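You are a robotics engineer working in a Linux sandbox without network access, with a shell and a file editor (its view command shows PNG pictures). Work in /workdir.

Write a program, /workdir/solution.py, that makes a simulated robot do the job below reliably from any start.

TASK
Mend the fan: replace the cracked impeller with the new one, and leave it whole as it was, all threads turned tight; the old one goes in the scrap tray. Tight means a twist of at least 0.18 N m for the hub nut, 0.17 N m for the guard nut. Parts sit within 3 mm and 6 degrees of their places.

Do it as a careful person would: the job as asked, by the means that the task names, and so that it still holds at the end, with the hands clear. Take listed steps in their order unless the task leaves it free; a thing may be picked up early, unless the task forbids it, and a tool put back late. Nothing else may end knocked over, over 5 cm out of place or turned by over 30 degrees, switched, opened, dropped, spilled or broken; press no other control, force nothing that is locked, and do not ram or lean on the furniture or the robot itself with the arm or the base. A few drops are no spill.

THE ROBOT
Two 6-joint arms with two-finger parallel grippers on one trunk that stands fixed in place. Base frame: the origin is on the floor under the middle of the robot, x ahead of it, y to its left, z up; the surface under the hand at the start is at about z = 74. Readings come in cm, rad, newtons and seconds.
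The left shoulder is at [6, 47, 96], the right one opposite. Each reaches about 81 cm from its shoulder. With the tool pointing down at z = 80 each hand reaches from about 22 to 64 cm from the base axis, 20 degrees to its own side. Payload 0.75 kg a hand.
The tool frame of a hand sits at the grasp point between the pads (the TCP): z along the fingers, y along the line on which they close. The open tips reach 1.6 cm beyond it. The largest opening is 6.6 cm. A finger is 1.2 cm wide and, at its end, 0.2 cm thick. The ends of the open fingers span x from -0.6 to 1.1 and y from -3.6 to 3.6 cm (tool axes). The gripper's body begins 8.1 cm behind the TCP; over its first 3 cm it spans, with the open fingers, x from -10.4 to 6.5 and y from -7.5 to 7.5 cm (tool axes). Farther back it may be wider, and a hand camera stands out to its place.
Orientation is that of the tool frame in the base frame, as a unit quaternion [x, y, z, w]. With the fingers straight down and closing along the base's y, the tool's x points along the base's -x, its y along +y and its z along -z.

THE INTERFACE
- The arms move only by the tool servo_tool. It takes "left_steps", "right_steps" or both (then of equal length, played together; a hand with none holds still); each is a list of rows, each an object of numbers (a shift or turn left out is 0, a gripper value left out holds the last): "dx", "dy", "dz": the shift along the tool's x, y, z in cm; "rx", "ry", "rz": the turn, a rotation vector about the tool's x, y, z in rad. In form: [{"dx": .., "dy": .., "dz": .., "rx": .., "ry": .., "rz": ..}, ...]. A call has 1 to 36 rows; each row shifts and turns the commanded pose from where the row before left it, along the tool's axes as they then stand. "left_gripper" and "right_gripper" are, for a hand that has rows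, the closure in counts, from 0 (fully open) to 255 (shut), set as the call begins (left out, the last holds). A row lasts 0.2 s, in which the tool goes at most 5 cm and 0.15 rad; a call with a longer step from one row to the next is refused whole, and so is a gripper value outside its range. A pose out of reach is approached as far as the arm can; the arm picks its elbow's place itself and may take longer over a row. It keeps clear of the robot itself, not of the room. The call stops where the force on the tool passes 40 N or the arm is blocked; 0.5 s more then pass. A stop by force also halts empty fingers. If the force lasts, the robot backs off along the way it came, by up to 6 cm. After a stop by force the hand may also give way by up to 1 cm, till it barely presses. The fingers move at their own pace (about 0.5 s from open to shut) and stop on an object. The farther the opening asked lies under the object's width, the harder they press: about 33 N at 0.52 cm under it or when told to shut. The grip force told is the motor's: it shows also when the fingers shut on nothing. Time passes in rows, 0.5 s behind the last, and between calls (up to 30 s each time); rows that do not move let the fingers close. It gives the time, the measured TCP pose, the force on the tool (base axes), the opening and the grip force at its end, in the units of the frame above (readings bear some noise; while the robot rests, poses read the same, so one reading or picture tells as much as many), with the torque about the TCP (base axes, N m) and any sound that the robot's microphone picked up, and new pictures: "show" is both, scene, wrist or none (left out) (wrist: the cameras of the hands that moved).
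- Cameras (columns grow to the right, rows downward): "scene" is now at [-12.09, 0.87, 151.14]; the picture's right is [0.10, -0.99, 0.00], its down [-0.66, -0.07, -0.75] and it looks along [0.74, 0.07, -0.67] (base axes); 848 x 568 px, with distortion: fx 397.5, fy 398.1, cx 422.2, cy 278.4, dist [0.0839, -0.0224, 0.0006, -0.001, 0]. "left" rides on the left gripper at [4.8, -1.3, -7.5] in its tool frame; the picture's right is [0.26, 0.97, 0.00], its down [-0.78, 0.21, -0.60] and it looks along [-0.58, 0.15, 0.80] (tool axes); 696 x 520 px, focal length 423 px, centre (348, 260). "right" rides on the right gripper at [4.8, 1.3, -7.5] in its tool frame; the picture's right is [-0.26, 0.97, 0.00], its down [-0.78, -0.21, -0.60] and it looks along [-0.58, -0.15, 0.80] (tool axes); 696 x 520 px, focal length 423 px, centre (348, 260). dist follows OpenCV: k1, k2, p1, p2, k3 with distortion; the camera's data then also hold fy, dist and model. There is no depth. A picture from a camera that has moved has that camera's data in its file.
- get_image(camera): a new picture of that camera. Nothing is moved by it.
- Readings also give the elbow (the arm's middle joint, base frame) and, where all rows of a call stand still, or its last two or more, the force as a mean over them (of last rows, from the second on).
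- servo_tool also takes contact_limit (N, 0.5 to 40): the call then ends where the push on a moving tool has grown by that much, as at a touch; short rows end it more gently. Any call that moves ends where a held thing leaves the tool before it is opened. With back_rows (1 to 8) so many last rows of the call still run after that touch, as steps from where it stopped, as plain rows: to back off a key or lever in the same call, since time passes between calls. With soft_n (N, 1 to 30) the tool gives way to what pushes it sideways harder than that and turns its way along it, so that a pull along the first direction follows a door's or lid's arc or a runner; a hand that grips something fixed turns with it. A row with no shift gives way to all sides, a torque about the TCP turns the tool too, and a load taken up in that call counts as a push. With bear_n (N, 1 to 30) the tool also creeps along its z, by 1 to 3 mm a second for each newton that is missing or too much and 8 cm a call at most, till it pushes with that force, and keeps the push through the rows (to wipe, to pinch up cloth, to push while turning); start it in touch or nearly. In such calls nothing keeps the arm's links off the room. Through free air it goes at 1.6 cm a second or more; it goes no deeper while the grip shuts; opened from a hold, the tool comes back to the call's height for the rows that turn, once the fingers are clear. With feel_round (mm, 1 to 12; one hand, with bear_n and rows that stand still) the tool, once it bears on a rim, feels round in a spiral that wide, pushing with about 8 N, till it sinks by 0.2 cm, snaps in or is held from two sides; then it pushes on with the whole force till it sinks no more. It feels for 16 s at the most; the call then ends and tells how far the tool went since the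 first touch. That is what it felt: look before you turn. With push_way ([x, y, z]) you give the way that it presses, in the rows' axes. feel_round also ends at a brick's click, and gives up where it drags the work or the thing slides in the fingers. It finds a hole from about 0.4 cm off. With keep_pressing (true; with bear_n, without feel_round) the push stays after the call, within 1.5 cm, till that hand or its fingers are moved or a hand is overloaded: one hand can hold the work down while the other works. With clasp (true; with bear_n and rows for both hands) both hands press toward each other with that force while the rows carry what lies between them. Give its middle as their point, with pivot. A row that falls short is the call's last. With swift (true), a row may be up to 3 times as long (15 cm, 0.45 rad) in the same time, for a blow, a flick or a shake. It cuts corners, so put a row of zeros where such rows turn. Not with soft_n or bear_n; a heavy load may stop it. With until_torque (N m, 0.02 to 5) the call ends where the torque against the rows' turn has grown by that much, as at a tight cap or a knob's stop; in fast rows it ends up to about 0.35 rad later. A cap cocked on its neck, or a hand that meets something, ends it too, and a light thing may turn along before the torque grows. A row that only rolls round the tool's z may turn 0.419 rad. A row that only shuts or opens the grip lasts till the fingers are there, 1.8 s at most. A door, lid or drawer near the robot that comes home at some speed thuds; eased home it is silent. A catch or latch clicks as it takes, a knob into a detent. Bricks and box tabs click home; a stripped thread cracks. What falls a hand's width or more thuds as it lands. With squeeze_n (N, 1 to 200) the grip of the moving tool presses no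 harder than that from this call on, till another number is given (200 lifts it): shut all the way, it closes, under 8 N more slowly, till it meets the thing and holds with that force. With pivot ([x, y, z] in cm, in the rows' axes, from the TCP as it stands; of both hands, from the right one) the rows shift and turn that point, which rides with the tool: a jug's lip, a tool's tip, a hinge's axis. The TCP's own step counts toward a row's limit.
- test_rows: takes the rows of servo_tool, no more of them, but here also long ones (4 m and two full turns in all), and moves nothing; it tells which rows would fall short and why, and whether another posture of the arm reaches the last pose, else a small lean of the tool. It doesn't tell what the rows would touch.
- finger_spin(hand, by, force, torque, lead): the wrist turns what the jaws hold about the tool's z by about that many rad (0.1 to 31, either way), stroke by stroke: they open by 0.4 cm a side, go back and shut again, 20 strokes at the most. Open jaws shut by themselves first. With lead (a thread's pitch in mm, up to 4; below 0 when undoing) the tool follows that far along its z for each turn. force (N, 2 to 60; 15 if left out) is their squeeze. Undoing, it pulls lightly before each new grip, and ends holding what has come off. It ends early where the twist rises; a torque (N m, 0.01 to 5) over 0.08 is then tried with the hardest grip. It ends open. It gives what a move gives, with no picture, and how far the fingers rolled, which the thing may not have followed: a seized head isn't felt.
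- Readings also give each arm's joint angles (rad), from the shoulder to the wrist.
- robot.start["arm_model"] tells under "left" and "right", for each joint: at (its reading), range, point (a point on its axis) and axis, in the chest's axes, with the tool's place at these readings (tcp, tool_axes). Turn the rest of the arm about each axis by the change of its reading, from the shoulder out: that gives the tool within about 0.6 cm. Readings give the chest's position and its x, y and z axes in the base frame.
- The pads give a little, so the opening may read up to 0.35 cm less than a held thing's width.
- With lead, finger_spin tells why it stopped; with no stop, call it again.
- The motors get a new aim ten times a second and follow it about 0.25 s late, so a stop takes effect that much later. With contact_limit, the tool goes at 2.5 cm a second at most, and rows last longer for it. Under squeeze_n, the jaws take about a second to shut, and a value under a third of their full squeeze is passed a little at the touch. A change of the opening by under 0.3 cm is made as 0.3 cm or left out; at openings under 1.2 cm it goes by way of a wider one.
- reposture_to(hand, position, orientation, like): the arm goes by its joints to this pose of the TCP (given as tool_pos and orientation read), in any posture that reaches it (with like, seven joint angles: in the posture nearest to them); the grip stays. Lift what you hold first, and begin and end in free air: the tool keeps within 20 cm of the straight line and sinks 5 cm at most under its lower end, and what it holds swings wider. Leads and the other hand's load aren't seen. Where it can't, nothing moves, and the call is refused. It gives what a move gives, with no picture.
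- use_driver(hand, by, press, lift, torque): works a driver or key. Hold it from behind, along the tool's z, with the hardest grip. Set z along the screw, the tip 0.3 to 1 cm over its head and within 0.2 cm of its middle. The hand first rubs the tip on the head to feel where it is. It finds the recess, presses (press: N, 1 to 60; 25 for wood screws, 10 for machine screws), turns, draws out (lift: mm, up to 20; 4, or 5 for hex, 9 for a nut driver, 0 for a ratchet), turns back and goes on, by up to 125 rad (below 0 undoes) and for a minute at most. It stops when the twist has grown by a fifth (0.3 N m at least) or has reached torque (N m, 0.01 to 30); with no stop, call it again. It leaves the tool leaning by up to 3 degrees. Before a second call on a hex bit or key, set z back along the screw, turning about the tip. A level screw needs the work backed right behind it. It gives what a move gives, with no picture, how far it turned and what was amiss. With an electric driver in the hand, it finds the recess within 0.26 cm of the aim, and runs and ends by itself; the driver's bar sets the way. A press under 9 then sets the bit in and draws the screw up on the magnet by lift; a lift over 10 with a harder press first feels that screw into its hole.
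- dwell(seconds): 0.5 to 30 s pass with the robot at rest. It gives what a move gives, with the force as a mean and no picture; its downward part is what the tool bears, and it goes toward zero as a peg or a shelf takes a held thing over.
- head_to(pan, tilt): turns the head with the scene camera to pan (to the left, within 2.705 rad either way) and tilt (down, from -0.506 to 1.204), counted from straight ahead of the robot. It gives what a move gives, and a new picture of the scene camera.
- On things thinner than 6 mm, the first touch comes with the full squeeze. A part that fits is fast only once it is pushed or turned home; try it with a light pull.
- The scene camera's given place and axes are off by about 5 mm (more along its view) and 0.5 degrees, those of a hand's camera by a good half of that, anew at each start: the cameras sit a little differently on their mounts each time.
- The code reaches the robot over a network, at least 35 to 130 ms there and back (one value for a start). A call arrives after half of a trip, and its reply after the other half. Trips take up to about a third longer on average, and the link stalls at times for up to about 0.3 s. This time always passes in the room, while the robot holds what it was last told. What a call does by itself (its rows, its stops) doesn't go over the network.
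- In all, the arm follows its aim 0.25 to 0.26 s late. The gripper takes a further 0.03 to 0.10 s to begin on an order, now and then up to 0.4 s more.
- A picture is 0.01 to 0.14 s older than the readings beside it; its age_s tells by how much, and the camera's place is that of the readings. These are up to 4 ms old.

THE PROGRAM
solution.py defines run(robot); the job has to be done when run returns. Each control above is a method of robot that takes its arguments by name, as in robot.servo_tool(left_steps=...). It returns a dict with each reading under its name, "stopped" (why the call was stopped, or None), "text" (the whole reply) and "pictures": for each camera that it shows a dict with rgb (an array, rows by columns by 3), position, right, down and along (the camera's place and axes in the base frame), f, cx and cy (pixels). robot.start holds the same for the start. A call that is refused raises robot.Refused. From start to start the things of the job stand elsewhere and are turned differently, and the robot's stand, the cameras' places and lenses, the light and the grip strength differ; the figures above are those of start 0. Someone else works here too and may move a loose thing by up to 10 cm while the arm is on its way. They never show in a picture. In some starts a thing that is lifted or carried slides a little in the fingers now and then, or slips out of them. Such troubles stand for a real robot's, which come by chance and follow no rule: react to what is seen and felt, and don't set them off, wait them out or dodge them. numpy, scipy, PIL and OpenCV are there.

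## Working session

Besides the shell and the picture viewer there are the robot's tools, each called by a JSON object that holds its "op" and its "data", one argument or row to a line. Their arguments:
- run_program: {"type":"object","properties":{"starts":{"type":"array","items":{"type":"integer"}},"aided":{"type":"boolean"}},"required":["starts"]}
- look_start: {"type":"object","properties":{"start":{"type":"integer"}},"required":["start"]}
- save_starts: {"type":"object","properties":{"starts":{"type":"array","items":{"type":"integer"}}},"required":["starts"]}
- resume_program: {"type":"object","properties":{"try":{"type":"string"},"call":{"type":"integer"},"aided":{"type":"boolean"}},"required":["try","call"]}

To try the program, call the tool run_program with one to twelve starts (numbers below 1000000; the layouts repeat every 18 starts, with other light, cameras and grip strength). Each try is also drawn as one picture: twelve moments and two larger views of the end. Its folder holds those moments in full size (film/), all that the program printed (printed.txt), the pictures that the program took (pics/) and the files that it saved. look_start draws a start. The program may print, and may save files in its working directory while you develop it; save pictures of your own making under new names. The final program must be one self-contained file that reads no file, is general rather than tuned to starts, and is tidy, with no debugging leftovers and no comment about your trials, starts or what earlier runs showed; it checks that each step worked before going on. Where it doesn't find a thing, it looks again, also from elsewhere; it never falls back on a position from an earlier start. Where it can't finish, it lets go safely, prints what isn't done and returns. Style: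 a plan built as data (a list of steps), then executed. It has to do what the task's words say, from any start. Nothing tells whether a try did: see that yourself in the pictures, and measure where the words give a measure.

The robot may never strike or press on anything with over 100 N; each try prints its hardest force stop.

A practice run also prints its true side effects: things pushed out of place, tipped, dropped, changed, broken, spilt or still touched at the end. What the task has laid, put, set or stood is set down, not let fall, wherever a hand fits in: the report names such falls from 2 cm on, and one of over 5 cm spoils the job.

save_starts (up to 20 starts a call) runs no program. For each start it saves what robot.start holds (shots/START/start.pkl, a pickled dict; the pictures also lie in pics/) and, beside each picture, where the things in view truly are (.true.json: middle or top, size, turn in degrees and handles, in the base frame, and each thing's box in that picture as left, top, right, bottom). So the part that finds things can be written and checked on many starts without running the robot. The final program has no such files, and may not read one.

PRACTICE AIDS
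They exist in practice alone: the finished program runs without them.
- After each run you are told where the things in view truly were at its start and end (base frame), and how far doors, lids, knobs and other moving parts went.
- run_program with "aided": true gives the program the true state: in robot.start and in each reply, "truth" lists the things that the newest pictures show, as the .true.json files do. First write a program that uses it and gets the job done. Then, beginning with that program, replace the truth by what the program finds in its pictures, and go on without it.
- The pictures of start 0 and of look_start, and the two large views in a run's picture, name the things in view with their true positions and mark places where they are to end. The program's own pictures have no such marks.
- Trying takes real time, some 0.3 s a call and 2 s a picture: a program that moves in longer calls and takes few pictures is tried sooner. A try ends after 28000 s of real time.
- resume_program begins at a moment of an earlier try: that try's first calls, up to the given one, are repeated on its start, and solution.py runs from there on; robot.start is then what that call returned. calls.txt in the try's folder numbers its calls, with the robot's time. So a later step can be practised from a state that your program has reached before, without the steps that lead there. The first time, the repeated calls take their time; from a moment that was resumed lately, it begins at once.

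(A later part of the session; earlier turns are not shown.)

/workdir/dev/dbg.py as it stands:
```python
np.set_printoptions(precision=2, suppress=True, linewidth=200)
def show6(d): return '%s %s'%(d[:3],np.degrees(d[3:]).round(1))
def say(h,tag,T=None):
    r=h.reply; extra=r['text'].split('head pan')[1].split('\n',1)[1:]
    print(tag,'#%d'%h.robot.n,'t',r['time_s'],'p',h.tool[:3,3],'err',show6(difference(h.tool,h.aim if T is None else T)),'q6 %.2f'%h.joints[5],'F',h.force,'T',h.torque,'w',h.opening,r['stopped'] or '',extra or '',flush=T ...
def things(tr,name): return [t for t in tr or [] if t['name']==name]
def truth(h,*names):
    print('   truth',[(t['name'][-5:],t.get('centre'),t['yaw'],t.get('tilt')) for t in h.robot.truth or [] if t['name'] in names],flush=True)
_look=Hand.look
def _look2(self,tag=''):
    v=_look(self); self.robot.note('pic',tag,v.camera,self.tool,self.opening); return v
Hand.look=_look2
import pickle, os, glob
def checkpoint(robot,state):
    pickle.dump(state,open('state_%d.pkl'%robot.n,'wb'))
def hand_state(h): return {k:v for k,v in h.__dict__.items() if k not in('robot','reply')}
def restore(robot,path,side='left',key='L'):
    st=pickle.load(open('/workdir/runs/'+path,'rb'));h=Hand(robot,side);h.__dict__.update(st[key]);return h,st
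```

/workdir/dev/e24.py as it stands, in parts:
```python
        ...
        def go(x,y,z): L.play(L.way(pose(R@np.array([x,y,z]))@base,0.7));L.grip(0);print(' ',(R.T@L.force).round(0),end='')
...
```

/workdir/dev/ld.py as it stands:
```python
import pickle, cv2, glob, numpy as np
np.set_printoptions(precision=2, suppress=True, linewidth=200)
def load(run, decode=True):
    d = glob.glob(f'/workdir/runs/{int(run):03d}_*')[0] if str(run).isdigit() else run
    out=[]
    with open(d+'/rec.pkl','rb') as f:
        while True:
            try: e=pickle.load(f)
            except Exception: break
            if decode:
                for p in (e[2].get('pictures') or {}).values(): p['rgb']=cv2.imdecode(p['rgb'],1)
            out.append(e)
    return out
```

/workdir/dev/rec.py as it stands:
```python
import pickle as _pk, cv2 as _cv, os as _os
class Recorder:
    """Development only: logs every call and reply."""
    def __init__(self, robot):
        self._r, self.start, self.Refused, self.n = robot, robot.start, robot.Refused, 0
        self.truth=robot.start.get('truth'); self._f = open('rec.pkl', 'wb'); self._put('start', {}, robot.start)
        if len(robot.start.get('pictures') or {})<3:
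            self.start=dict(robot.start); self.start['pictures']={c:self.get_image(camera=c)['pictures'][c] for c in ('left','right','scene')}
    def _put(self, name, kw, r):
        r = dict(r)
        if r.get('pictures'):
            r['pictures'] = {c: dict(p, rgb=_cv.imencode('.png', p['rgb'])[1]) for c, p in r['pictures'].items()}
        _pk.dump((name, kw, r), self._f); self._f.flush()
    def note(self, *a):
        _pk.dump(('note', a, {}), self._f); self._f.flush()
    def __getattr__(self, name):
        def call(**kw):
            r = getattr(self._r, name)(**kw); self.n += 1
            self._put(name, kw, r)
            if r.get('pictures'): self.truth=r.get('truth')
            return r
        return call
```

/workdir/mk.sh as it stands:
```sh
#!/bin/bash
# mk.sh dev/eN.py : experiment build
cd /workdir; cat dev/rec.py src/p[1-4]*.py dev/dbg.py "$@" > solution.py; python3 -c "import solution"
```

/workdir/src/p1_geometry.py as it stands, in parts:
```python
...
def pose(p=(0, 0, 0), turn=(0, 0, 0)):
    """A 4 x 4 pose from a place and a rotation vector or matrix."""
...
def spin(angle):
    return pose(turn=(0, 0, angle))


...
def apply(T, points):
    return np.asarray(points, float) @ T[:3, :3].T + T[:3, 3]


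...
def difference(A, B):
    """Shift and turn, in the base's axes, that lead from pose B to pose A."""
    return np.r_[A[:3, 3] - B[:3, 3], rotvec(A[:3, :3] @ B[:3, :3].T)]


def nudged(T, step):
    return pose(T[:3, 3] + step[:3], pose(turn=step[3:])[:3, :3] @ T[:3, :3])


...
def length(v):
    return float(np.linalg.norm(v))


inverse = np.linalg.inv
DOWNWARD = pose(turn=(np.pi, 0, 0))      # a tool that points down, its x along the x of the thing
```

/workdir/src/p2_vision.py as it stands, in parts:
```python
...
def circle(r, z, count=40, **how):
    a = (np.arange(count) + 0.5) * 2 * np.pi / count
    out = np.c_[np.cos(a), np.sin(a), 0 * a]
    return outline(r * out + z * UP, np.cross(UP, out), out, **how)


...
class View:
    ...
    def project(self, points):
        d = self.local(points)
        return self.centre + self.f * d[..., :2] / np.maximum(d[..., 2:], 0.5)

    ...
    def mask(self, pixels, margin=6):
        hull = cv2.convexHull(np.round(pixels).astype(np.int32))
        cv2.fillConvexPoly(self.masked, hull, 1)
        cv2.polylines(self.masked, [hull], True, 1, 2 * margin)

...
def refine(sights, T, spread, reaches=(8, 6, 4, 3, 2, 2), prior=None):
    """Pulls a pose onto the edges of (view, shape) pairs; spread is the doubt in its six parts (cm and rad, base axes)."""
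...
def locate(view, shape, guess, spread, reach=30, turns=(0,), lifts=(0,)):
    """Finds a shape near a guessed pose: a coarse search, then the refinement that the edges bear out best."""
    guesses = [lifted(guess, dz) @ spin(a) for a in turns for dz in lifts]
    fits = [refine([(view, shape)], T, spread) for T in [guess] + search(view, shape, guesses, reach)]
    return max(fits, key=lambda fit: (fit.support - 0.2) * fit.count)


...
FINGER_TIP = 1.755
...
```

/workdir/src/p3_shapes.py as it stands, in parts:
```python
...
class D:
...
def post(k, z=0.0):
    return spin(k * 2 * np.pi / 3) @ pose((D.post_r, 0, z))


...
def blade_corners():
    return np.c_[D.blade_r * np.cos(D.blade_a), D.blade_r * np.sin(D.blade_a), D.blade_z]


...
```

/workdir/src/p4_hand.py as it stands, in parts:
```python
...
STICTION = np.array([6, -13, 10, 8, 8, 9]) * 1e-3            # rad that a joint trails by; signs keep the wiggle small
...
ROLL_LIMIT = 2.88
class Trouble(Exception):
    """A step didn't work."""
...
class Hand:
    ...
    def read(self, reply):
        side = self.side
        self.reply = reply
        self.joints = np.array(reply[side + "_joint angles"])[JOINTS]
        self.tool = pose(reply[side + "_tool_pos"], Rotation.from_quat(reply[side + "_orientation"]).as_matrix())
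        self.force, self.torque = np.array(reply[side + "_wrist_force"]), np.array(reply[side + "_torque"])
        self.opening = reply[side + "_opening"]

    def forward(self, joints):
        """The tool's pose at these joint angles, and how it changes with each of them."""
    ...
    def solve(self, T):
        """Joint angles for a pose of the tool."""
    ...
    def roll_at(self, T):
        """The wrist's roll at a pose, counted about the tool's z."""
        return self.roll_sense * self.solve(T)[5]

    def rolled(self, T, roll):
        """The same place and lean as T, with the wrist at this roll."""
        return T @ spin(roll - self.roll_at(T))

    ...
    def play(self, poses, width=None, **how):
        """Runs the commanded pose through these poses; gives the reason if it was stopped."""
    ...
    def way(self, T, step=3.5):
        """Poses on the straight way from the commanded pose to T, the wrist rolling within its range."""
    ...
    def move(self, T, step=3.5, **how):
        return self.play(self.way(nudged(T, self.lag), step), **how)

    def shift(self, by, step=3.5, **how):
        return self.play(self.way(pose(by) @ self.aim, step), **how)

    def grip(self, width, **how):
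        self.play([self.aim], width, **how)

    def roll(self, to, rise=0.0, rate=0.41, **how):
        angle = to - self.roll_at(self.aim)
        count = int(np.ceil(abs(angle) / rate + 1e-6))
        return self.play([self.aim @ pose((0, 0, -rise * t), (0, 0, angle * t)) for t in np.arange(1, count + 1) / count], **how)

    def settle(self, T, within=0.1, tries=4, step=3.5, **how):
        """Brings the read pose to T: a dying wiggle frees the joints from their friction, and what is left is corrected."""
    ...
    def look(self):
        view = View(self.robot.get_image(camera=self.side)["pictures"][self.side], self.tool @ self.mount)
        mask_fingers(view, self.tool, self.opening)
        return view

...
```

View /workdir/v/a.png

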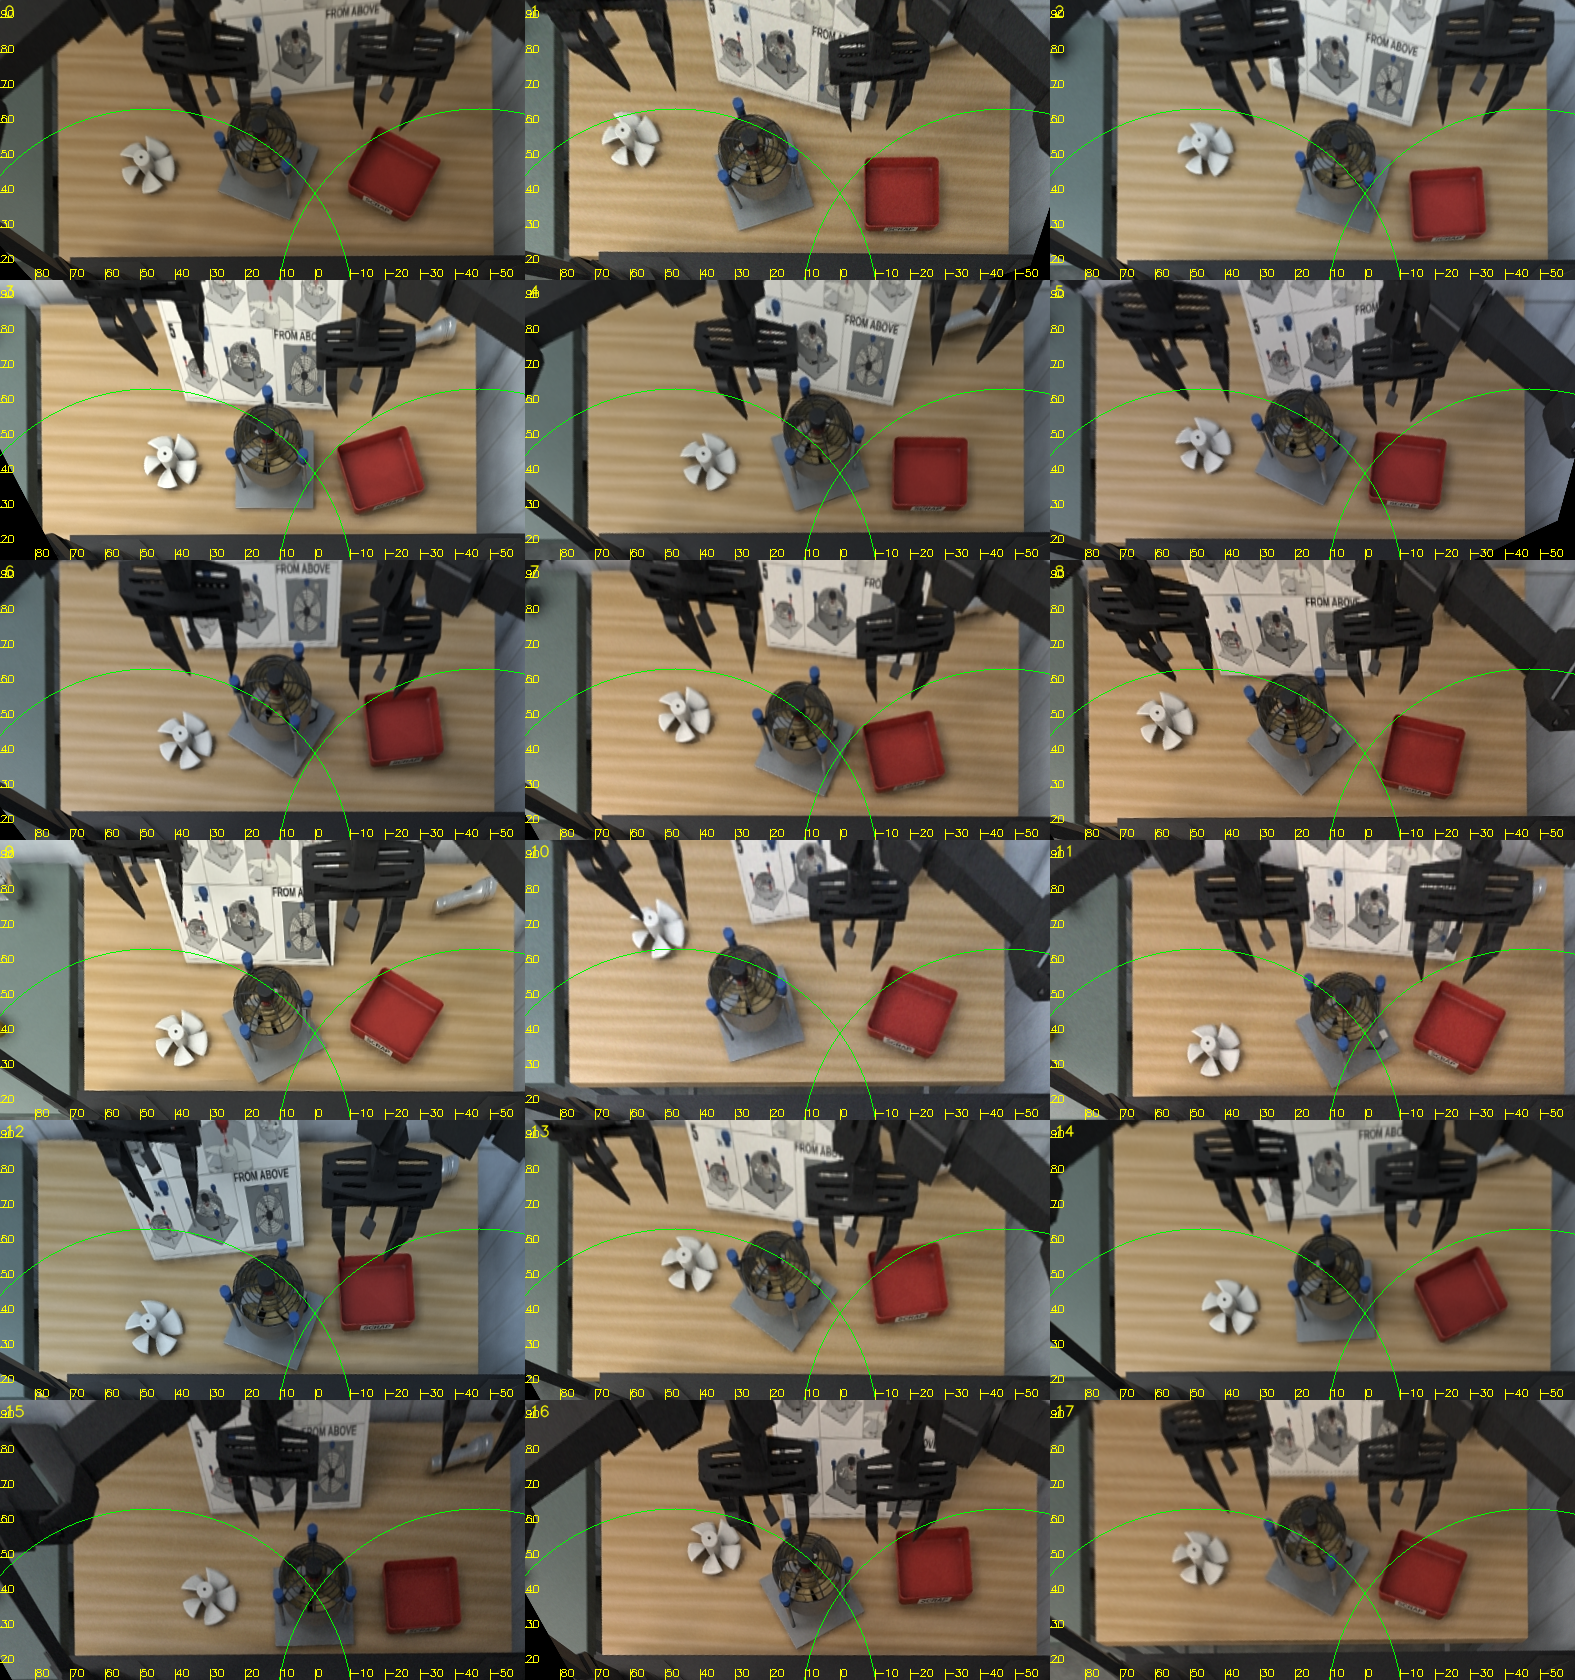

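```bash
cd /workdir; cat > dev/base2.py <<'E'
FANSP=(1,1,1,.06,.06,.1)
NUTSP=(.4,.4,.3,.001,.001,.001)
def ring_points(r,*zs): return np.concatenate([circle(r,z,16).points for z in zs])
NUT_HULL=[np.r_[ring_points(D.nut_r,D.nut_head,D.nut_top),ring_points(0.8,0)]]
HUBNUT_HULL=[np.r_[ring_points(D.hub_nut_r,D.hub_nut_head,D.hub_nut_top),ring_points(1.1,0)]]
IMP_HULL=[ring_points(D.hub_r,0,D.hub_top)]+[apply(spin(k*2*np.pi/5),np.r_[blade_corners(),[[1.6,-1.5,0.3],[2.1,-0.3,2.1]]]) for k in range(5)]
class Asm:
    def __init__(s,robot,state='023_start10/state_235.pkl'):
        s.robot=robot=Recorder(robot)
        s.L,st=restore(robot,state);s.fan=st['fan'];s.st=st
    def up(s,z=97):
        s.L.shift((0,0,z-s.L.aim[2,3]))
    def centre(s,shape,T,z,roll,tol=0.15,look_first=False,sp=NUTSP,reach=18,turns=(0,)):
        L=s.L
        for i in range(4):
            def goal(): return L.rolled(T@pose((0,0,z+FINGER_TIP))@DOWNWARD,roll)@pose((0.06,0,0))
            if i or not look_first: L.settle(goal(),tol,tries=2)
            f=locate(L.look('open'),shape,T,sp,reach,turns)
            if f.support<0.5: raise Trouble('lost %.2f'%f.support)
            T=f.pose;e=difference(L.tool,goal())
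            if length(e[:2])<tol and abs(e[2])<1.5*tol: break
        return T
    def take_nut(s,shape,xy,width,z,roll=-2.8):
        L=s.L;s.up()
        T=pose(np.r_[xy,74],s.fan[:3,:3])
        L.move(L.rolled(pose(np.r_[xy,97])@DOWNWARD,roll),width=width)
        L.move(L.rolled(T@pose((0,0,7))@DOWNWARD,roll));L.grip(width)
        f=locate(L.look('find'),shape,T,(1,1,1,.001,.001,.001),60,lifts=(-1,0,1));T=f.pose;print('found',f.support,T[:3,3])
        T=s.centre(shape,T,2.7,roll,0.2);T=s.centre(shape,T,z,roll,0.1)
        L.grip(0);held=inverse(L.tool)@T;L.shift((0,0,3),1);
        f=refine([(L.look('held'),shape)],L.tool@held,NUTSP);s.held=inverse(L.tool)@f.pose;print('held',f.support,held[:3,3],s.held[:3,3],L.opening)
        s.up()
    def masked(s,hulls,tag):
        v=s.L.look(tag)
        for h in hulls: v.mask(v.project(apply(s.L.tool@s.held,h)))
        return v
    def over(s,shape,hulls,place,z,roll,tol=0.06):
        L=s.L
        for i in range(4):
            def goal(): return L.rolled(s.fan@place@pose((0,0,z))@inverse(s.held),roll)
            L.settle(goal(),tol,tries=3)
            f=locate(s.masked(hulls,'over'),shape,s.fan,(.5,.5,.5,.02,.02,.03),18)
            print('  over %.2f'%f.support,f.count,show6(difference(f.pose@place,s.fan@place)),end='');s.fan=f.pose
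            e=difference(L.tool@s.held,s.fan@place@pose((0,0,z)));print(' e',e[:3])
            if length(e[:2])<tol: break
E
cat > dev/e25.py <<'E'
def run(robot):
    s=Asm(robot);L=s.L;k=1
    s.take_nut(guard_nut,(50.4,47.7),3.2,1.25)
    L.move(L.rolled(s.fan@post(k,22)@DOWNWARD,-ROLL_LIMIT))
    s.over(frame,NUT_HULL,post(k),D.stud_top+3,-ROLL_LIMIT,0.3)
    s.over(frame,NUT_HULL,post(k),D.stud_top+0.5,-ROLL_LIMIT,0.05)
    P=s.fan@post(k)
    def rel(): return (inverse(P)@L.tool@s.held)[:3,3]
    for i in range(12):
        L.shift((0,0,-0.15));print(rel(),'%.1f'%L.force[2])
        if L.force[2]>6: break
    L.look('touch');truth(L,'guard nut','fan frame')
    nut=L.tool@s.held
    for n in range(14):
        if n>=5:
            o=[];r0=L.roll_at(L.tool)
            for i in range(14):
                L.play([L.aim@spin(0.41)]);o.append('%.0f:%.0f'%(np.degrees(L.roll_at(L.tool)-r0),100*L.torque[2]))
                if abs(L.torque[2])>0.2: break
            print(' '.join(o))
        else: L.roll(ROLL_LIMIT,-0.09)
        tq=L.torque[2];print(n,'stroke',rel(),L.force,'%.2f'%tq)
        L.grip(3.2);L.roll(-ROLL_LIMIT,0.3*(n==0))
        nut=s.centre(guard_nut,nut,1.3,-ROLL_LIMIT,0.2,True);print('  nut',(inverse(P)@nut)[:3,3]);
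        print([(t['centre'],t['yaw'],t['tilt'],t['foot_top_z']) for t in things(L.robot.truth,'guard nut') if t['centre'][2]>80])
        if abs(tq)>0.2: break
        L.grip(0)
    L.shift((0,0,4))
    checkpoint(s.robot,dict(L=hand_state(L),fan=s.fan))
E
./mk.sh dev/base2.py dev/e25.py
```

```text
(no output)
```

{"op": "resume_program", "data": {
  "try": "023_start10",
  "call": 820,
  "aided": true
}}

```text
start 10: the program crashed; ended at 1237 s after 46 calls; force stops 0; side effects: none; picture: runs/031_start10/film.png
truly, at the start (base frame, cm): fan frame middle [44.7, 23.4, 79.7], turned -74.0 degrees; new impeller middle [67.6, 50.6, 76.0], turned -39.0 degrees; fan guard middle [45.7, 23.7, 86.3], turned -74.0 degrees; hub nut middle [44.7, 23.4, 85.0], turned -74.0 degrees; guard nut middle [54.2, 26.1, 85.7], turned -74.0 degrees; guard nut middle [37.6, 30.3, 85.7], turned -74.0 degrees; guard nut middle [42.3, 13.8, 85.7], turned -74.0 degrees; cracked impeller middle [44.7, 23.4, 81.8], turned -74.0 degrees; fan scrap top [43.4, -19.7, 74.4], turned -112.0 degrees; scrap tray middle [43.4, -19.7, 75.7], turned -112.0 degrees
truly, at the end (base frame, cm): fan frame middle [46.3, 24.8, 79.7], turned -78.0 degrees; new impeller middle [67.6, 50.6, 76.0], turned -39.0 degrees; fan guard middle [33.8, 52.8, 76.0], turned -38.0 degrees; guard nut middle [45.2, 52.0, 75.1], turned -169.0 degrees; cracked impeller middle [31.4, 3.0, 76.0], turned -93.0 degrees; fan scrap top [43.4, -19.7, 74.4], turned -112.0 degrees; scrap tray middle [43.4, -19.7, 75.7], turned -112.0 degrees
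found 0.9999999999861111 [50.19 47.79 73.88]
held 0.9583333333133681 [0.03 0.05 3.11] [-0.03  0.02  3.15] 2.31
  over 0.83 91 [-0.13  0.09 -0.23] [ 0.5 -0.4 -0.7] e [0.41 0.13 0.31]
  over 0.90 97 [-0.01 -0.04  0.01] [ 0.2 -0.2  0.3] e [-0.14  0.16 -0.24]
  over 0.92 67 [-0.01 -0.05 -0.02] [ 0.   0.  -0.1] e [-0.02  0.07  0.06]
  over 0.95 64 [ 0.03 -0.02  0.03] [-0.  -0.   0.1] e [ 0.13 -0.   -0.  ]
  over 0.95 66 [-0.01  0.04  0.  ] [ 0.1  0.  -0.1] e [-0.05  0.01  0.04]
[-0.03  0.01 11.89] 0.1
[-0.14 -0.04 11.89] 0.3
[-0.22 -0.09 11.87] 0.4
[-0.27 -0.1  11.81] 0.7
[-0.29 -0.12 11.64] 0.8
[-0.27 -0.09 11.51] 0.7
[-0.28 -0.1  11.39] 2.0
[-0.23 -0.09 11.25] 1.1
[-0.24 -0.1  11.23] 6.0
[-0.24 -0.11 11.23] 11.1
   truth [('frame', [46.3, 24.8, 79.7], -78.0, 0), ('d nut', [45.2, 52.0, 75.1], -169.0, 0), ('d nut', [55.4, 43.7, 75.1], -166.0, 0), ('d nut', [40.0, 32.1, 86.5], -171.0, 1)]
0 stroke [-0.68  0.33 11.24] [-3.7 -1.1 13.8] 0.07
Traceback (most recent call last):
  File "solution.py", line 634, in run
    nut=s.centre(guard_nut,nut,1.3,-ROLL_LIMIT,0.2,True);print('  nut',(inverse(P)@nut)[:3,3]);
  File "solution.py", line 584, in centre
    if f.support<0.5: raise Trouble('lost %.2f'%f.support)
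                      ^^^^^^^^^^^^^^^^^^^^^^^^^^^^^^^^^^^^
<run_path>.Trouble: lost 0.11
```

```bash
cd /workdir; python3 dev/sh.py runs/031_start10 -t over,touch,open 2: -c 0,400,100,600 -s 0.8 -n 4
```

```text
(no output)
```

View /workdir/v/a.png

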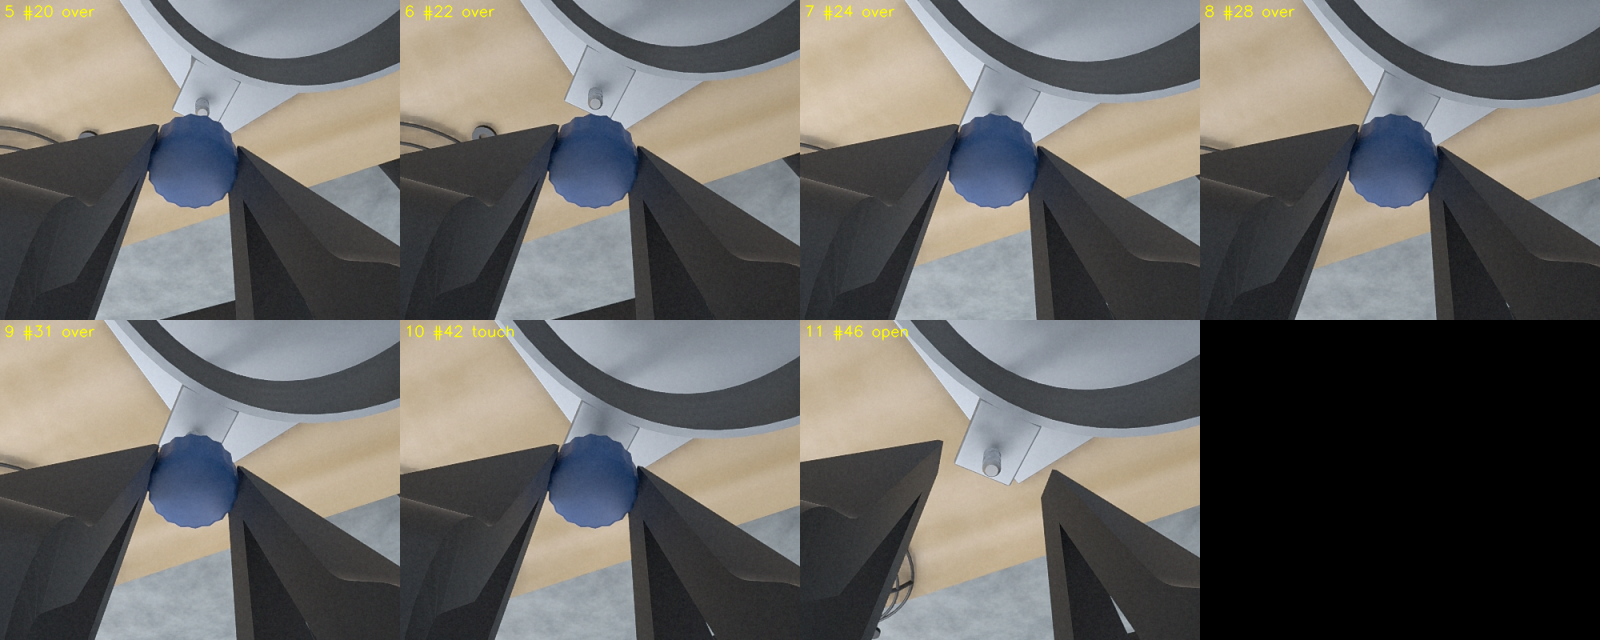

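```bash
cd /workdir
cat > dev/e26.py <<'E'
BAND=np.abs(STICTION)
def onesided(L,T,k=2.6,n=4):
    slope=L.forward(L.solve(T))[1]
    down=np.linalg.solve(slope,np.r_[0,0,-1,0,0,0])
    sense=np.where(np.abs(down)>0.002,np.sign(down),1)
    back=-slope@(sense*BAND)*k
    goal=nudged(T,L.lag)
    L.play(L.way(nudged(goal,back))+[nudged(goal,back)]+[nudged(goal,back*(1-t)) for t in np.arange(1,n+1)/n])
    miss=difference(T,L.tool);L.lag=L.lag+miss
    return miss,down,back
def run(robot):
    s=Asm(robot);L=s.L;s.up()
    for xy,roll in (((40,32),-2.88),((50,15),-2.88),((33,5),0),((38,13),1)):
        T=L.rolled(pose(np.r_[xy,93])@DOWNWARD,roll)
        L.move(T,width=2.3)
        print('---',xy)
        for i in range(4):
            m,down,back=onesided(L,T)
            if i==0: print('down',down*1e3,'back',show6(back))
            print('miss',show6(m))
        for d in ((0.1,0,0),(0,0.1,0),(-0.05,-0.05,0)):
            T=pose(d)@T;m,_,_=onesided(L,T);print('step',show6(m))
        for i in range(5):
            L.shift((0,0,-0.15));print('  desc',show6(difference(L.tool,T)),L.force)
        T1=L.tool
        for r in (1.0,-1.0,2.88,-2.88):
            L.roll(r);print('  roll',r,(L.tool-T1)[:3,3],L.force)
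E
./mk.sh dev/base2.py dev/e26.py
```

```text
(no output)
```

{"op": "resume_program", "data": {
  "try": "023_start10",
  "call": 820,
  "aided": true
}}

```text
start 10: the program ran to its end; ended at 1296 s after 72 calls; force stops 0; side effects: none; picture: runs/032_start10/film.png
truly, at the start (base frame, cm): fan frame middle [44.7, 23.4, 79.7], turned -74.0 degrees; new impeller middle [67.6, 50.6, 76.0], turned -39.0 degrees; fan guard middle [45.7, 23.7, 86.3], turned -74.0 degrees; hub nut middle [44.7, 23.4, 85.0], turned -74.0 degrees; guard nut middle [54.2, 26.1, 85.7], turned -74.0 degrees; guard nut middle [37.6, 30.3, 85.7], turned -74.0 degrees; guard nut middle [42.3, 13.8, 85.7], turned -74.0 degrees; cracked impeller middle [44.7, 23.4, 81.8], turned -74.0 degrees; fan scrap top [43.4, -19.7, 74.4], turned -112.0 degrees; scrap tray middle [43.4, -19.7, 75.7], turned -112.0 degrees
truly, at the end (base frame, cm): fan frame middle [46.3, 24.8, 79.7], turned -78.0 degrees; new impeller middle [67.6, 50.6, 76.0], turned -39.0 degrees; fan guard middle [33.8, 52.8, 76.0], turned -38.0 degrees; hub nut middle [58.2, 36.7, 75.1], turned -86.0 degrees; guard nut middle [45.2, 52.0, 75.1], turned -169.0 degrees; guard nut middle [55.4, 43.7, 75.1], turned -166.0 degrees; guard nut middle [50.4, 47.7, 75.1], turned -150.0 degrees; cracked impeller middle [31.4, 3.0, 76.0], turned -93.0 degrees; fan scrap top [43.4, -19.7, 74.4], turned -112.0 degrees; scrap tray middle [43.4, -19.7, 75.7], turned -112.0 degrees
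15 0.   0.07] [-0.3 -0.4 -0.1]
miss [-0.16 -0.02 -0.18] [ 0.5  0.4 -0.2]
miss [0.08 0.01 0.11] [-0.   0.   0.1]
step [-0.07  0.06 -0.1 ] [-0.  -0.1 -0.2]
step [ 0.02 -0.1   0.08] [-0.  -0.1  0.5]
step [ 0.01  0.09 -0.11] [ 0.1  0.3 -0.1]
  desc [-0.03 -0.07 -0.1 ] [-0.1 -0.2  0.1] [-0.6  0.7  0.7]
  desc [ 0.01 -0.12 -0.18] [-0.1 -0.3  0.1] [-0.4  0.   1.6]
  desc [-0.   -0.11 -0.41] [-0.1 -0.3  0.1] [ 0.8 -0.5  0. ]
  desc [-0.   -0.11 -0.52] [-0.1 -0.3  0.1] [-0.2  0.2  1.4]
  desc [-0.06 -0.07 -0.81] [-0.  -0.1  0.1] [-0.7  0.5  0.8]
  roll 1.0 [-0.02 -0.05 -0.32] [-0.6  0.2  0.7]
  roll -1.0 [-0.04 -0.02 -0.45] [-0.3  0.5 -1.3]
  roll 2.88 [-0.11 -0.08 -0.46] [-0.5  0.9 -0.3]
  roll -2.88 [-0.09 -0.03 -0.47] [-0.1  0.5 -0.6]
--- (33, 5)
down [ -0.     7.29  21.59   0.   -28.88   0.  ] back [1.19 0.34 2.45] [-1.2 -2.2 -0.7]
miss [-0.16  0.05 -0.04] [-0.4  0.1 -0.4]
miss [ 0.07 -0.08 -0.06] [-0. -0. -0.]
miss [-0.02  0.01  0.04] [0.1 0.2 0.4]
miss [ 0.01 -0.03  0.01] [-0.1 -0.2 -0.4]
step [ 0.06  0.   -0.01] [-0. -0. -0.]
step [-0.01  0.   -0.05] [ 0.   0.3 -0.1]
step [ 0.02 -0.04  0.15] [-0.  -0.3  0.2]
  desc [-0.05  0.03 -0.25] [ 0.   0.3 -0.2] [ 0.3  0.3 -0.1]
  desc [-0.   -0.03 -0.33] [ 0.   0.3 -0.2] [ 0.9 -0.8  0.7]
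  desc [-0.05  0.02 -0.56] [ 0.2  0.3 -0.2] [-0.5  0.3  0.2]
  desc [-0.01 -0.02 -0.68] [ 0.   0.3 -0.2] [0.  0.6 0.7]
  desc [-0.01 -0.03 -0.81] [ 0.   0.3 -0.2] [0.2 0.2 1.5]
  roll 1.0 [-0.08  0.02 -0.28] [0.4 0.1 0.1]
  roll -1.0 [-0.14  0.08 -0.28] [-0.2  1.1  0.9]
  roll 2.88 [-0.16  0.06 -0.31] [0.2 1.  0.7]
  roll -2.88 [-0.25  0.09 -0.37] [-1.   2.8  0. ]
--- (38, 13)
down [  0.     9.2   19.7   -0.   -28.9    0.02] back [1.1  0.47 2.33] [-0.8 -2.4 -0.8]
miss [-0.01  0.14 -0.36] [ 0.3  0.2 -0. ]
miss [ 0.07 -0.07  0.05] [-0.1 -0.1 -0.1]
miss [-0.1  -0.06  0.06] [-0. -0. -0.]
miss [ 0.06  0.01 -0.09] [0.  0.2 0. ]
step [ 0.04  0.05 -0.05] [-0.   0.   0.4]
step [-0.08 -0.04  0.05] [ 0.1 -0.1 -0.4]
step [-0.02 -0.08  0.07] [ 0.2 -0.   0.2]
  desc [ 0.01  0.06 -0.22] [-0.1  0.1 -0.1] [ 0.4 -0.6  0.7]
  desc [-0.01  0.07 -0.35] [-0.1  0.1 -0.1] [ 0.1 -0.1  1.1]
  desc [-0.01  0.05 -0.46] [-0.1  0.1 -0.2] [ 0.7 -1.   0.9]
  desc [-0.01  0.06 -0.62] [-0.1  0.1 -0.2] [-0.2  0.8  0.4]
  desc [-0.    0.04 -0.76] [-0.1  0.1 -0.2] [ 0.8 -0.5  1. ]
  roll 1.0 [-0.01  0.   -0.02] [-0.2 -0.1  1.9]
  roll -1.0 [-0.14  0.03 -0.14] [-1.   1.8  0.4]
  roll 2.88 [-0.17  0.01 -0.32] [0.8 0.9 0.3]
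  roll -2.88 [-0.17 -0.04 -0.31] [ 0.6 -1.4  0.3]
```

```bash
cd /workdir; head -30 runs/032_start10/printed.txt; python3 - <<'E'
import sys; sys.path.insert(0,'dev')
from ld import *
import numpy as np
E=load('runs/032_start10')
q=np.array([r['left_joint angles'] for n,k,r in E if 'left_joint angles' in r])
print(q[3:30])
print(E[5][2]['text'])
E
```

```text
--- (40, 32)
down [ -0.    13.18  18.57   0.   -31.75  -0.01] back [0.86 0.67 1.97] [ 0.1 -2.5 -0.9]
miss [-0.24 -0.1  -0.76] [ 0.6  0.5 -0.1]
miss [-0.02  0.05 -0.11] [0.3 0.1 0.1]
miss [-0.03  0.04  0.11] [-0.1  0.   0. ]
miss [ 0.   -0.03 -0.04] [-0.  -0.1 -0.1]
step [ 0.07  0.   -0.03] [ 0.1 -0.   0. ]
step [-0.07 -0.03  0.09] [-0.2  0.1  0. ]
step [ 0.03  0.01 -0.06] [ 0.1 -0.   0. ]
  desc [-0.03 -0.   -0.11] [-0.1  0.   0.1] [ 0.  -0.2  1.2]
  desc [-0.06  0.02 -0.25] [-0.1  0.   0.1] [ 0.3 -0.4  0.8]
  desc [-0.04 -0.03 -0.41] [-0.1  0.   0.1] [ 1.8 -0.1  0.6]
  desc [-0.09  0.01 -0.55] [-0.1  0.   0.1] [0.3 0.1 1.3]
  desc [-0.04 -0.04 -0.75] [-0.1  0.   0.1] [0.2 0.5 1. ]
  roll 1.0 [-0.13 -0.07 -0.26] [0.8 0.7 1.1]
  roll -1.0 [-0.11 -0.08 -0.28] [ 1.1 -0.4 -0.3]
  roll 2.88 [-0.17 -0.08 -0.29] [-0.7 -0.8  0.1]
  roll -2.88 [-0.2  -0.02 -0.31] [-0.7  1.1 -0.2]
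--- (50, 15)
down [ -0.     2.45  28.92   0.   -31.37  -0.01] back [0.94 0.88 2.62] [-0.4 -2.5 -0.5]
miss [-0.05 -0.06  0.6 ] [-0.5 -0.2 -0.1]
miss [0.15 0.   0.07] [-0.3 -0.4 -0.1]
miss [-0.16 -0.02 -0.18] [ 0.5  0.4 -0.2]
miss [0.08 0.01 0.11] [-0.   0.   0.1]
step [-0.07  0.06 -0.1 ] [-0.  -0.1 -0.2]
step [ 0.02 -0.1   0.08] [-0.  -0.1  0.5]
step [ 0.01  0.09 -0.11] [ 0.1  0.3 -0.1]
  desc [-0.03 -0.07 -0.1 ] [-0.1 -0.2  0.1] [-0.6  0.7  0.7]
  desc [ 0.01 -0.12 -0.18] [-0.1 -0.3  0.1] [-0.4  0.   1.6]
  desc [-0.   -0.11 -0.41] [-0.1 -0.3  0.1] [ 0.8 -0.5  0. ]
[[ 0.41  0.11  0.    1.85  0.01  1.17  2.87]
 [ 0.41  0.12  0.    1.86  0.    1.16  2.88]
 [ 0.42  0.13  0.    1.86 -0.    1.16  2.88]
 [ 0.41  0.13  0.    1.86  0.    1.16  2.88]
 [ 0.41  0.13  0.    1.85  0.    1.16  2.88]
 [ 0.41  0.13  0.    1.85 -0.    1.16  2.88]
 [ 0.41  0.13  0.    1.86  0.    1.16  2.88]
 [ 0.41  0.13  0.    1.86  0.    1.15  2.88]
 [ 0.41  0.13  0.    1.86  0.    1.15  2.88]
 [ 0.41  0.13  0.    1.87  0.    1.14  2.88]
 [ 0.41  0.13  0.    1.87  0.    1.14  2.88]
 [ 0.41  0.14  0.    1.87  0.    1.13  2.88]
 [ 0.42  0.14  0.    1.87  0.    1.13 -0.99]
 [ 0.42  0.14  0.    1.87  0.    1.13  0.99]
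 [ 0.42  0.14  0.    1.87  0.    1.13 -2.87]
 [ 0.42  0.14  0.    1.88  0.    1.13  2.87]
 [ 0.63  0.74  0.    0.9  -0.    1.52  2.9 ]
 [ 0.63  0.74  0.    0.89 -0.    1.52  2.88]
 [ 0.63  0.73  0.    0.89  0.    1.53  2.88]
 [ 0.63  0.72  0.    0.89  0.    1.51  2.88]
 [ 0.63  0.73  0.    0.9   0.    1.52  2.88]
 [ 0.63  0.74  0.    0.87  0.    1.53  2.88]
 [ 0.62  0.73  0.    0.89  0.    1.52  2.87]
 [ 0.63  0.73  0.    0.89 -0.    1.52  2.88]
 [ 0.63  0.73  0.    0.9  -0.    1.51  2.88]
 [ 0.63  0.73  0.    0.9  -0.    1.51  2.88]
 [ 0.63  0.73  0.    0.9  -0.    1.5   2.88]]
time_s: 1175.9
left_tool_pos: [40.24, 32.02, 93.04]
left_orientation: [0.943, -0.332, -0.002, 0.002]
left_wrist_force: [2.7, -1.0, 0.1]
left_torque: [-0.03, 0.01, -0.04]
left_opening: 2.34
left_grip_force: 0.1
left_joint angles: [0.41, 0.134, 0.0, 1.843, 0.005, 1.168, 2.873]
left_elbow: [15.1, 43.0, 124.91]
right_tool_pos: [29.98, -40.1, 104.82]
right_orientation: [0.0, 1.0, 0.009, 0.0]
right_wrist_force: [-0.3, -0.4, 0.5]
right_torque: [-0.01, 0.04, -0.03]
right_opening: 6.6
right_grip_force: 0.1
right_joint angles: [0.267, -0.365, 0.0, 1.981, 0.017, 1.52, 0.265]
right_elbow: [1.09, -48.4, 126.2]
left joints allow a turn about the tool's z of: [5.934, -0.175]
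chest position: [-0.0, 0.01, 96.0]
chest axes: [[1.0, 0.0, 0.0], [0.0, 1.0, 0.0], [0.0, 0.0, 1.0]]
head pan, tilt: [0.019, 1.031]
```

```bash
cd /workdir; python3 - <<'E'
exec(open('dev/lab.py').read())
E=load('runs/032_start10')
class R: pass
r0=R();r0.start=dict(E[0][2]);r0.start['pictures']={'left':E[1][2]['pictures']['left']}
L=Hand(r0,'left')
for n,k,r in E[4:45]:
    if 'left_joint angles' in r:
        L.read(r);print((L.joints*1000).round(0),(L.solve(L.tool)*1000/1.534).round(1))
E
```

```text
[  -68.   789.   728.    37.  1412. -1567.] [  -44.    513.4   475.3    23.3   920.5 -1022.4]
[ 410.  134. 1843.    5. 1168. 2873.] [ 267.5   87.3 1203.     3.2  759.6 1872.2]
[ 408.  113. 1847.    7. 1168. 2871.] [ 265.9   74.4 1203.5    3.8  761.6 1872.1]
[ 415.  124. 1859.    3. 1155. 2875.] [ 270.3   80.2 1211.     2.8  753.6 1874. ]
[ 417.  129. 1857.   -2. 1157. 2882.] [ 272.1   83.9 1211.2   -1.3  752.6 1878.6]
[ 414.  126. 1857.    0. 1161. 2880.] [ 270.4   82.3 1209.9    0.3  756.7 1877.6]
[ 414.  126. 1855.    2. 1159. 2876.] [ 270.    82.3 1210.1    1.6  755.1 1875.4]
[ 412.  131. 1854.   -3. 1157. 2878.] [ 269.1   85.  1209.3   -2.7  753.5 1876.2]
[ 414.  126. 1857.    2. 1157. 2876.] [ 269.5   81.5 1210.4    1.6  755.5 1874.9]
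[ 414.  126. 1861.    2. 1152. 2876.] [ 269.3   82.9 1212.5    1.6  752.  1876.4]
[ 414.  127. 1864.    2. 1147. 2876.] [ 269.2   83.5 1215.2    1.6  748.9 1876.2]
[ 414.  131. 1866.    2. 1143. 2878.] [ 269.9   85.6 1216.     1.6  745.8 1876.9]
[ 414.  131. 1871.    2. 1140. 2878.] [ 269.6   85.7 1219.3    1.6  742.5 1876.6]
[ 414.  136. 1871.    2. 1134. 2878.] [ 270.    88.7 1219.9    1.6  738.8 1877. ]
[ 417.  141. 1874.    2. 1133. -988.] [ 272.4   92.4 1221.2    1.   739.3 -644.6]
[ 417.  141. 1874.    2. 1131.  986.] [ 272.4   92.2 1222.     1.2  737.1  642.5]
[  417.   141.  1874.     3.  1133. -2871.] [  272.4    92.   1222.5     1.8   738.  -1871. ]
[ 419.  141. 1876.    0. 1133. 2868.] [ 273.    91.4 1223.7   -0.8  737.7 1869.9]
[ 632.  740.  904.   -3. 1518. 2899.] [ 412.4  483.4  587.    -2.2  992.2 1890.4]
[ 628.  740.  890.   -3. 1518. 2880.] [ 410.2  481.2  582.1   -3.   988.7 1878.3]
[ 630.  730.  892.    0. 1527. 2882.] [ 411.1  476.9  578.5   -0.2  997.5 1879.1]
[ 627.  724.  892.    3. 1513. 2882.] [ 408.1  472.   582.     1.5  986.7 1877.2]
[ 630.  726.  897.    0. 1517. 2878.] [ 410.6  473.6  585.4    0.1  988.6 1876.8]
[ 628.  738.  867.    0. 1534. 2883.] [ 409.3  482.4  564.9    0.4 1001.6 1878.4]
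[ 625.  728.  894.    0. 1520. 2869.] [ 407.4  475.   582.1    0.4  991.7 1869.5]
[ 630.  728.  890.   -2. 1518. 2882.] [ 410.3  473.1  581.5   -0.6  989.1 1878.3]
[ 630.  728.  895.   -2. 1513. 2882.] [ 410.2  473.8  584.7   -0.3  986.5 1878.2]
[ 630.  728.  897.   -2. 1508. 2882.] [ 410.5  474.7  584.8   -0.6  984.1 1878.5]
[ 630.  728.  904.   -2. 1503. 2882.] [ 410.5  474.7  589.9   -0.6  979.1 1878.5]
[ 630.  730.  906.   -2. 1501. 2882.] [ 410.5  474.9  591.9   -0.6  976.9 1878.5]
[ 630.  730.  916.   -2. 1494. 2882.] [ 410.3  475.8  596.6   -0.1  973.9 1878.3]
[ 630.  738.  909.    0. 1499. -986.] [ 410.9  482.9  590.7    0.1  978.8 -643.2]
[ 630.  740.  913.   -2. 1496.  983.] [411.3 482.  595.2  -1.3 974.9 640.1]
[  630.   740.   913.     2.  1496. -2869.] [  411.7   480.9   597.4     0.4   973.4 -1870.2]
[ 632.  740.  913.   -2. 1496. 2862.] [ 411.3  481.8  595.9   -0.2  975.2 1864.7]
[1000.  565. 1223.    0. 1384.   16.] [652.4 368.4 796.6  -0.9 903.4  11.4]
[1000.  546. 1210.   -5. 1391.    7.] [651.4 356.3 788.3  -2.9 907.    4.3]
[1000.  532. 1232.    0. 1377.    0.] [651.9 348.2 801.6  -0.  898.8   0.2]
[1000.  536. 1230.   -2. 1372.   -5.] [652.1 350.  800.8  -1.3 895.5  -4.1]
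[ 998.  539. 1223.    2. 1382.    3.] [651.1 352.1 796.6   1.3 902.2   3.2]
[ 998.  539. 1223.    0. 1381.    0.] [651.3 351.6 797.1  -0.  900.   -0.5]
```

```bash
cd /workdir
cat >> dev/base2.py <<'E'
BAND=np.abs(STICTION)
def onesided(L,T,k=2.6,n=4,gain=0.8):
    slope=L.forward(L.solve(T))[1]
    down=np.linalg.solve(slope,np.r_[0,0,-1,0,0,0])
    sense=np.where(np.abs(down)>0.001,np.sign(down),1)
    back=-slope@(sense*BAND)*k
    goal=nudged(T,L.lag)
    L.play(L.way(nudged(goal,back))+[nudged(goal,back)]+[nudged(goal,back*(1-t)) for t in np.arange(1,n+1)/n])
    miss=difference(T,L.tool);L.lag=L.lag+miss*(1 if length(miss[:3])>0.25 else 0.5)
    return miss
def extra(L): return L.reply['text'].split('head pan')[1].split('\n',1)[1:],L.reply['stopped']
E
cat > dev/e27.py <<'E'
def run(robot):
    s=Asm(robot);L=s.L;k=1
    s.take_nut(guard_nut,(50.4,47.7),3.2,1.25)
    L.move(L.rolled(s.fan@post(k,22)@DOWNWARD,-ROLL_LIMIT))
    s.over(frame,NUT_HULL,post(k),D.stud_top+3,-ROLL_LIMIT,0.3)
    s.over(frame,NUT_HULL,post(k),D.stud_top+0.6,-ROLL_LIMIT,0.2)
    checkpoint(s.robot,dict(L=hand_state(L),fan=s.fan,held=s.held))
    P=s.fan@post(k)
    def rel(): return (inverse(P)@L.tool@s.held)[:3,3]
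    def above(off):
        T=L.rolled(P@pose(np.r_[off,D.stud_top+0.5])@inverse(s.held),-ROLL_LIMIT)
        for i in range(5):
            if length(onesided(L,T)[:2])<0.05: break
    for off in ((0,0),(.1,0),(-.1,0),(0,.1),(0,-.1),(.2,0),(0,.2)):
        above(off);print('off',off,rel(),end=' ')
        for i in range(12):
            L.shift((0,0,-0.15))
            if L.force[2]>4: break
        print('->',rel(),L.force)
    L.look('touch')
    for off in ((0,0),(.15,0),(-.15,0),(0,.2)):
        above(off);print('off',off,rel(),end=' ')
        t=L.reply['time_s'];L.play([L.aim]*2,bear_n=6,feel_round=3)
        print('->',rel(),L.force,'%.1fs'%(L.reply['time_s']-t),extra(L))
    f=locate(s.masked(NUT_HULL,'over'),frame,s.fan,(.5,.5,.5,.02,.02,.03),18);print(show6(difference(f.pose@post(k,11),s.fan@post(k,11))))
    truth(L,'guard nut','fan frame')
E
./mk.sh dev/base2.py dev/e27.py
```

```text
(no output)
```

{"op": "resume_program", "data": {
  "try": "023_start10",
  "call": 820,
  "aided": true
}}

```text
start 10: the program ran to its end; ended at 1358 s after 93 calls; force stops 0; side effects: fan nut2 is still touched; picture: runs/033_start10/film.png
truly, at the start (base frame, cm): fan frame middle [44.7, 23.4, 79.7], turned -74.0 degrees; new impeller middle [67.6, 50.6, 76.0], turned -39.0 degrees; fan guard middle [45.7, 23.7, 86.3], turned -74.0 degrees; hub nut middle [44.7, 23.4, 85.0], turned -74.0 degrees; guard nut middle [54.2, 26.1, 85.7], turned -74.0 degrees; guard nut middle [37.6, 30.3, 85.7], turned -74.0 degrees; guard nut middle [42.3, 13.8, 85.7], turned -74.0 degrees; cracked impeller middle [44.7, 23.4, 81.8], turned -74.0 degrees; fan scrap top [43.4, -19.7, 74.4], turned -112.0 degrees; scrap tray middle [43.4, -19.7, 75.7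], turned -112.0 degrees
truly, at the end (base frame, cm): fan frame middle [46.3, 25.5, 79.7], turned -81.0 degrees; new impeller middle [67.6, 50.6, 76.0], turned -39.0 degrees; fan guard middle [33.8, 52.8, 76.0], turned -38.0 degrees; guard nut middle [45.2, 52.0, 75.1], turned -169.0 degrees; guard nut middle [39.0, 31.9, 85.3], turned -166.0 degrees; cracked impeller middle [31.4, 3.0, 76.0], turned -93.0 degrees; fan scrap top [43.4, -19.7, 74.4], turned -112.0 degrees; scrap tray middle [43.4, -19.7, 75.7], turned -112.0 degrees
found 0.9999999999861111 [50.16 47.79 73.87]
held 0.9199999999816001 [-0.05  0.03  3.  ] [-0.09  0.02  3.03] 2.34
  over 0.90 98 [-0.1   0.04 -0.21] [ 0.6 -0.6 -0.3] e [0.36 0.37 0.28]
  over 0.88 97 [-0.01  0.02  0.01] [ 0.1  0.  -0. ] e [-0.3   0.18 -0.14]
  over 0.89 96 [ 0.    0.01 -0.02] [-0.  -0.1 -0. ] e [-0.03  0.09 -0.02]
  over 0.93 65 [-0.01 -0.06  0.03] [ 0.   0.1 -0.1] e [-0.08  0.13  0.03]
off (0, 0) [ 0.19  0.02 11.83] -> [ 0.15  0.04 11.05] [-0.1  0.6  4.7]
off (0.1, 0) [ 0.25 -0.06 11.84] -> [ 0.23  0.08 11.26] [-0.2  1.1  4.6]
off (-0.1, 0) [ 0.08 -0.01 11.82] -> [ 0.03  0.08 11.26] [-0.2  0.4  4.5]
off (0, 0.1) [ 0.17  0.1  11.81] -> [ 0.13  0.12 11.26] [-0.5  1.5  6. ]
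off (0, -0.1) [ 0.23 -0.11 11.94] -> [ 0.12 -0.1  11.27] [-0.6  1.6  5.7]
off (0.2, 0) [ 0.39 -0.   11.91] -> [ 0.32  0.01 11.25] [-1.1  1.2  8.4]
off (0, 0.2) [ 0.22  0.2  11.85] -> [ 0.2   0.23 11.26] [0.4 0.7 4.5]
off (0, 0) [ 0.19  0.   11.86] -> [ 0.26 -0.02 11.24] [-4.5 -1.7  8.1] 17.6s ([], None)
off (0.15, 0) [ 0.3  -0.02 11.9 ] -> [ 0.58 -0.28 11.14] [1.6 3.4 9.4] 17.6s ([], None)
off (-0.15, 0) [-0.02  0.01 11.81] -> [ 0.47  0.6  10.32] [ 3.6 -1.4  5.8] 18.4s ([], None)
off (0, 0.2) [ 0.18  0.23 11.78] -> [ 0.19  0.78 10.22] [ 2.7 -2.6  6.5] 18.2s ([], None)
[0.29 0.81 0.  ] [-0.3 -0.  -2. ]
   truth [('frame', [46.3, 25.5, 79.7], -81.0, 0), ('d nut', [45.2, 52.0, 75.1], -169.0, 0), ('d nut', [55.4, 43.7, 75.1], -166.0, 0), ('d nut', [39.0, 31.9, 85.3], -166.0, 2)]
```

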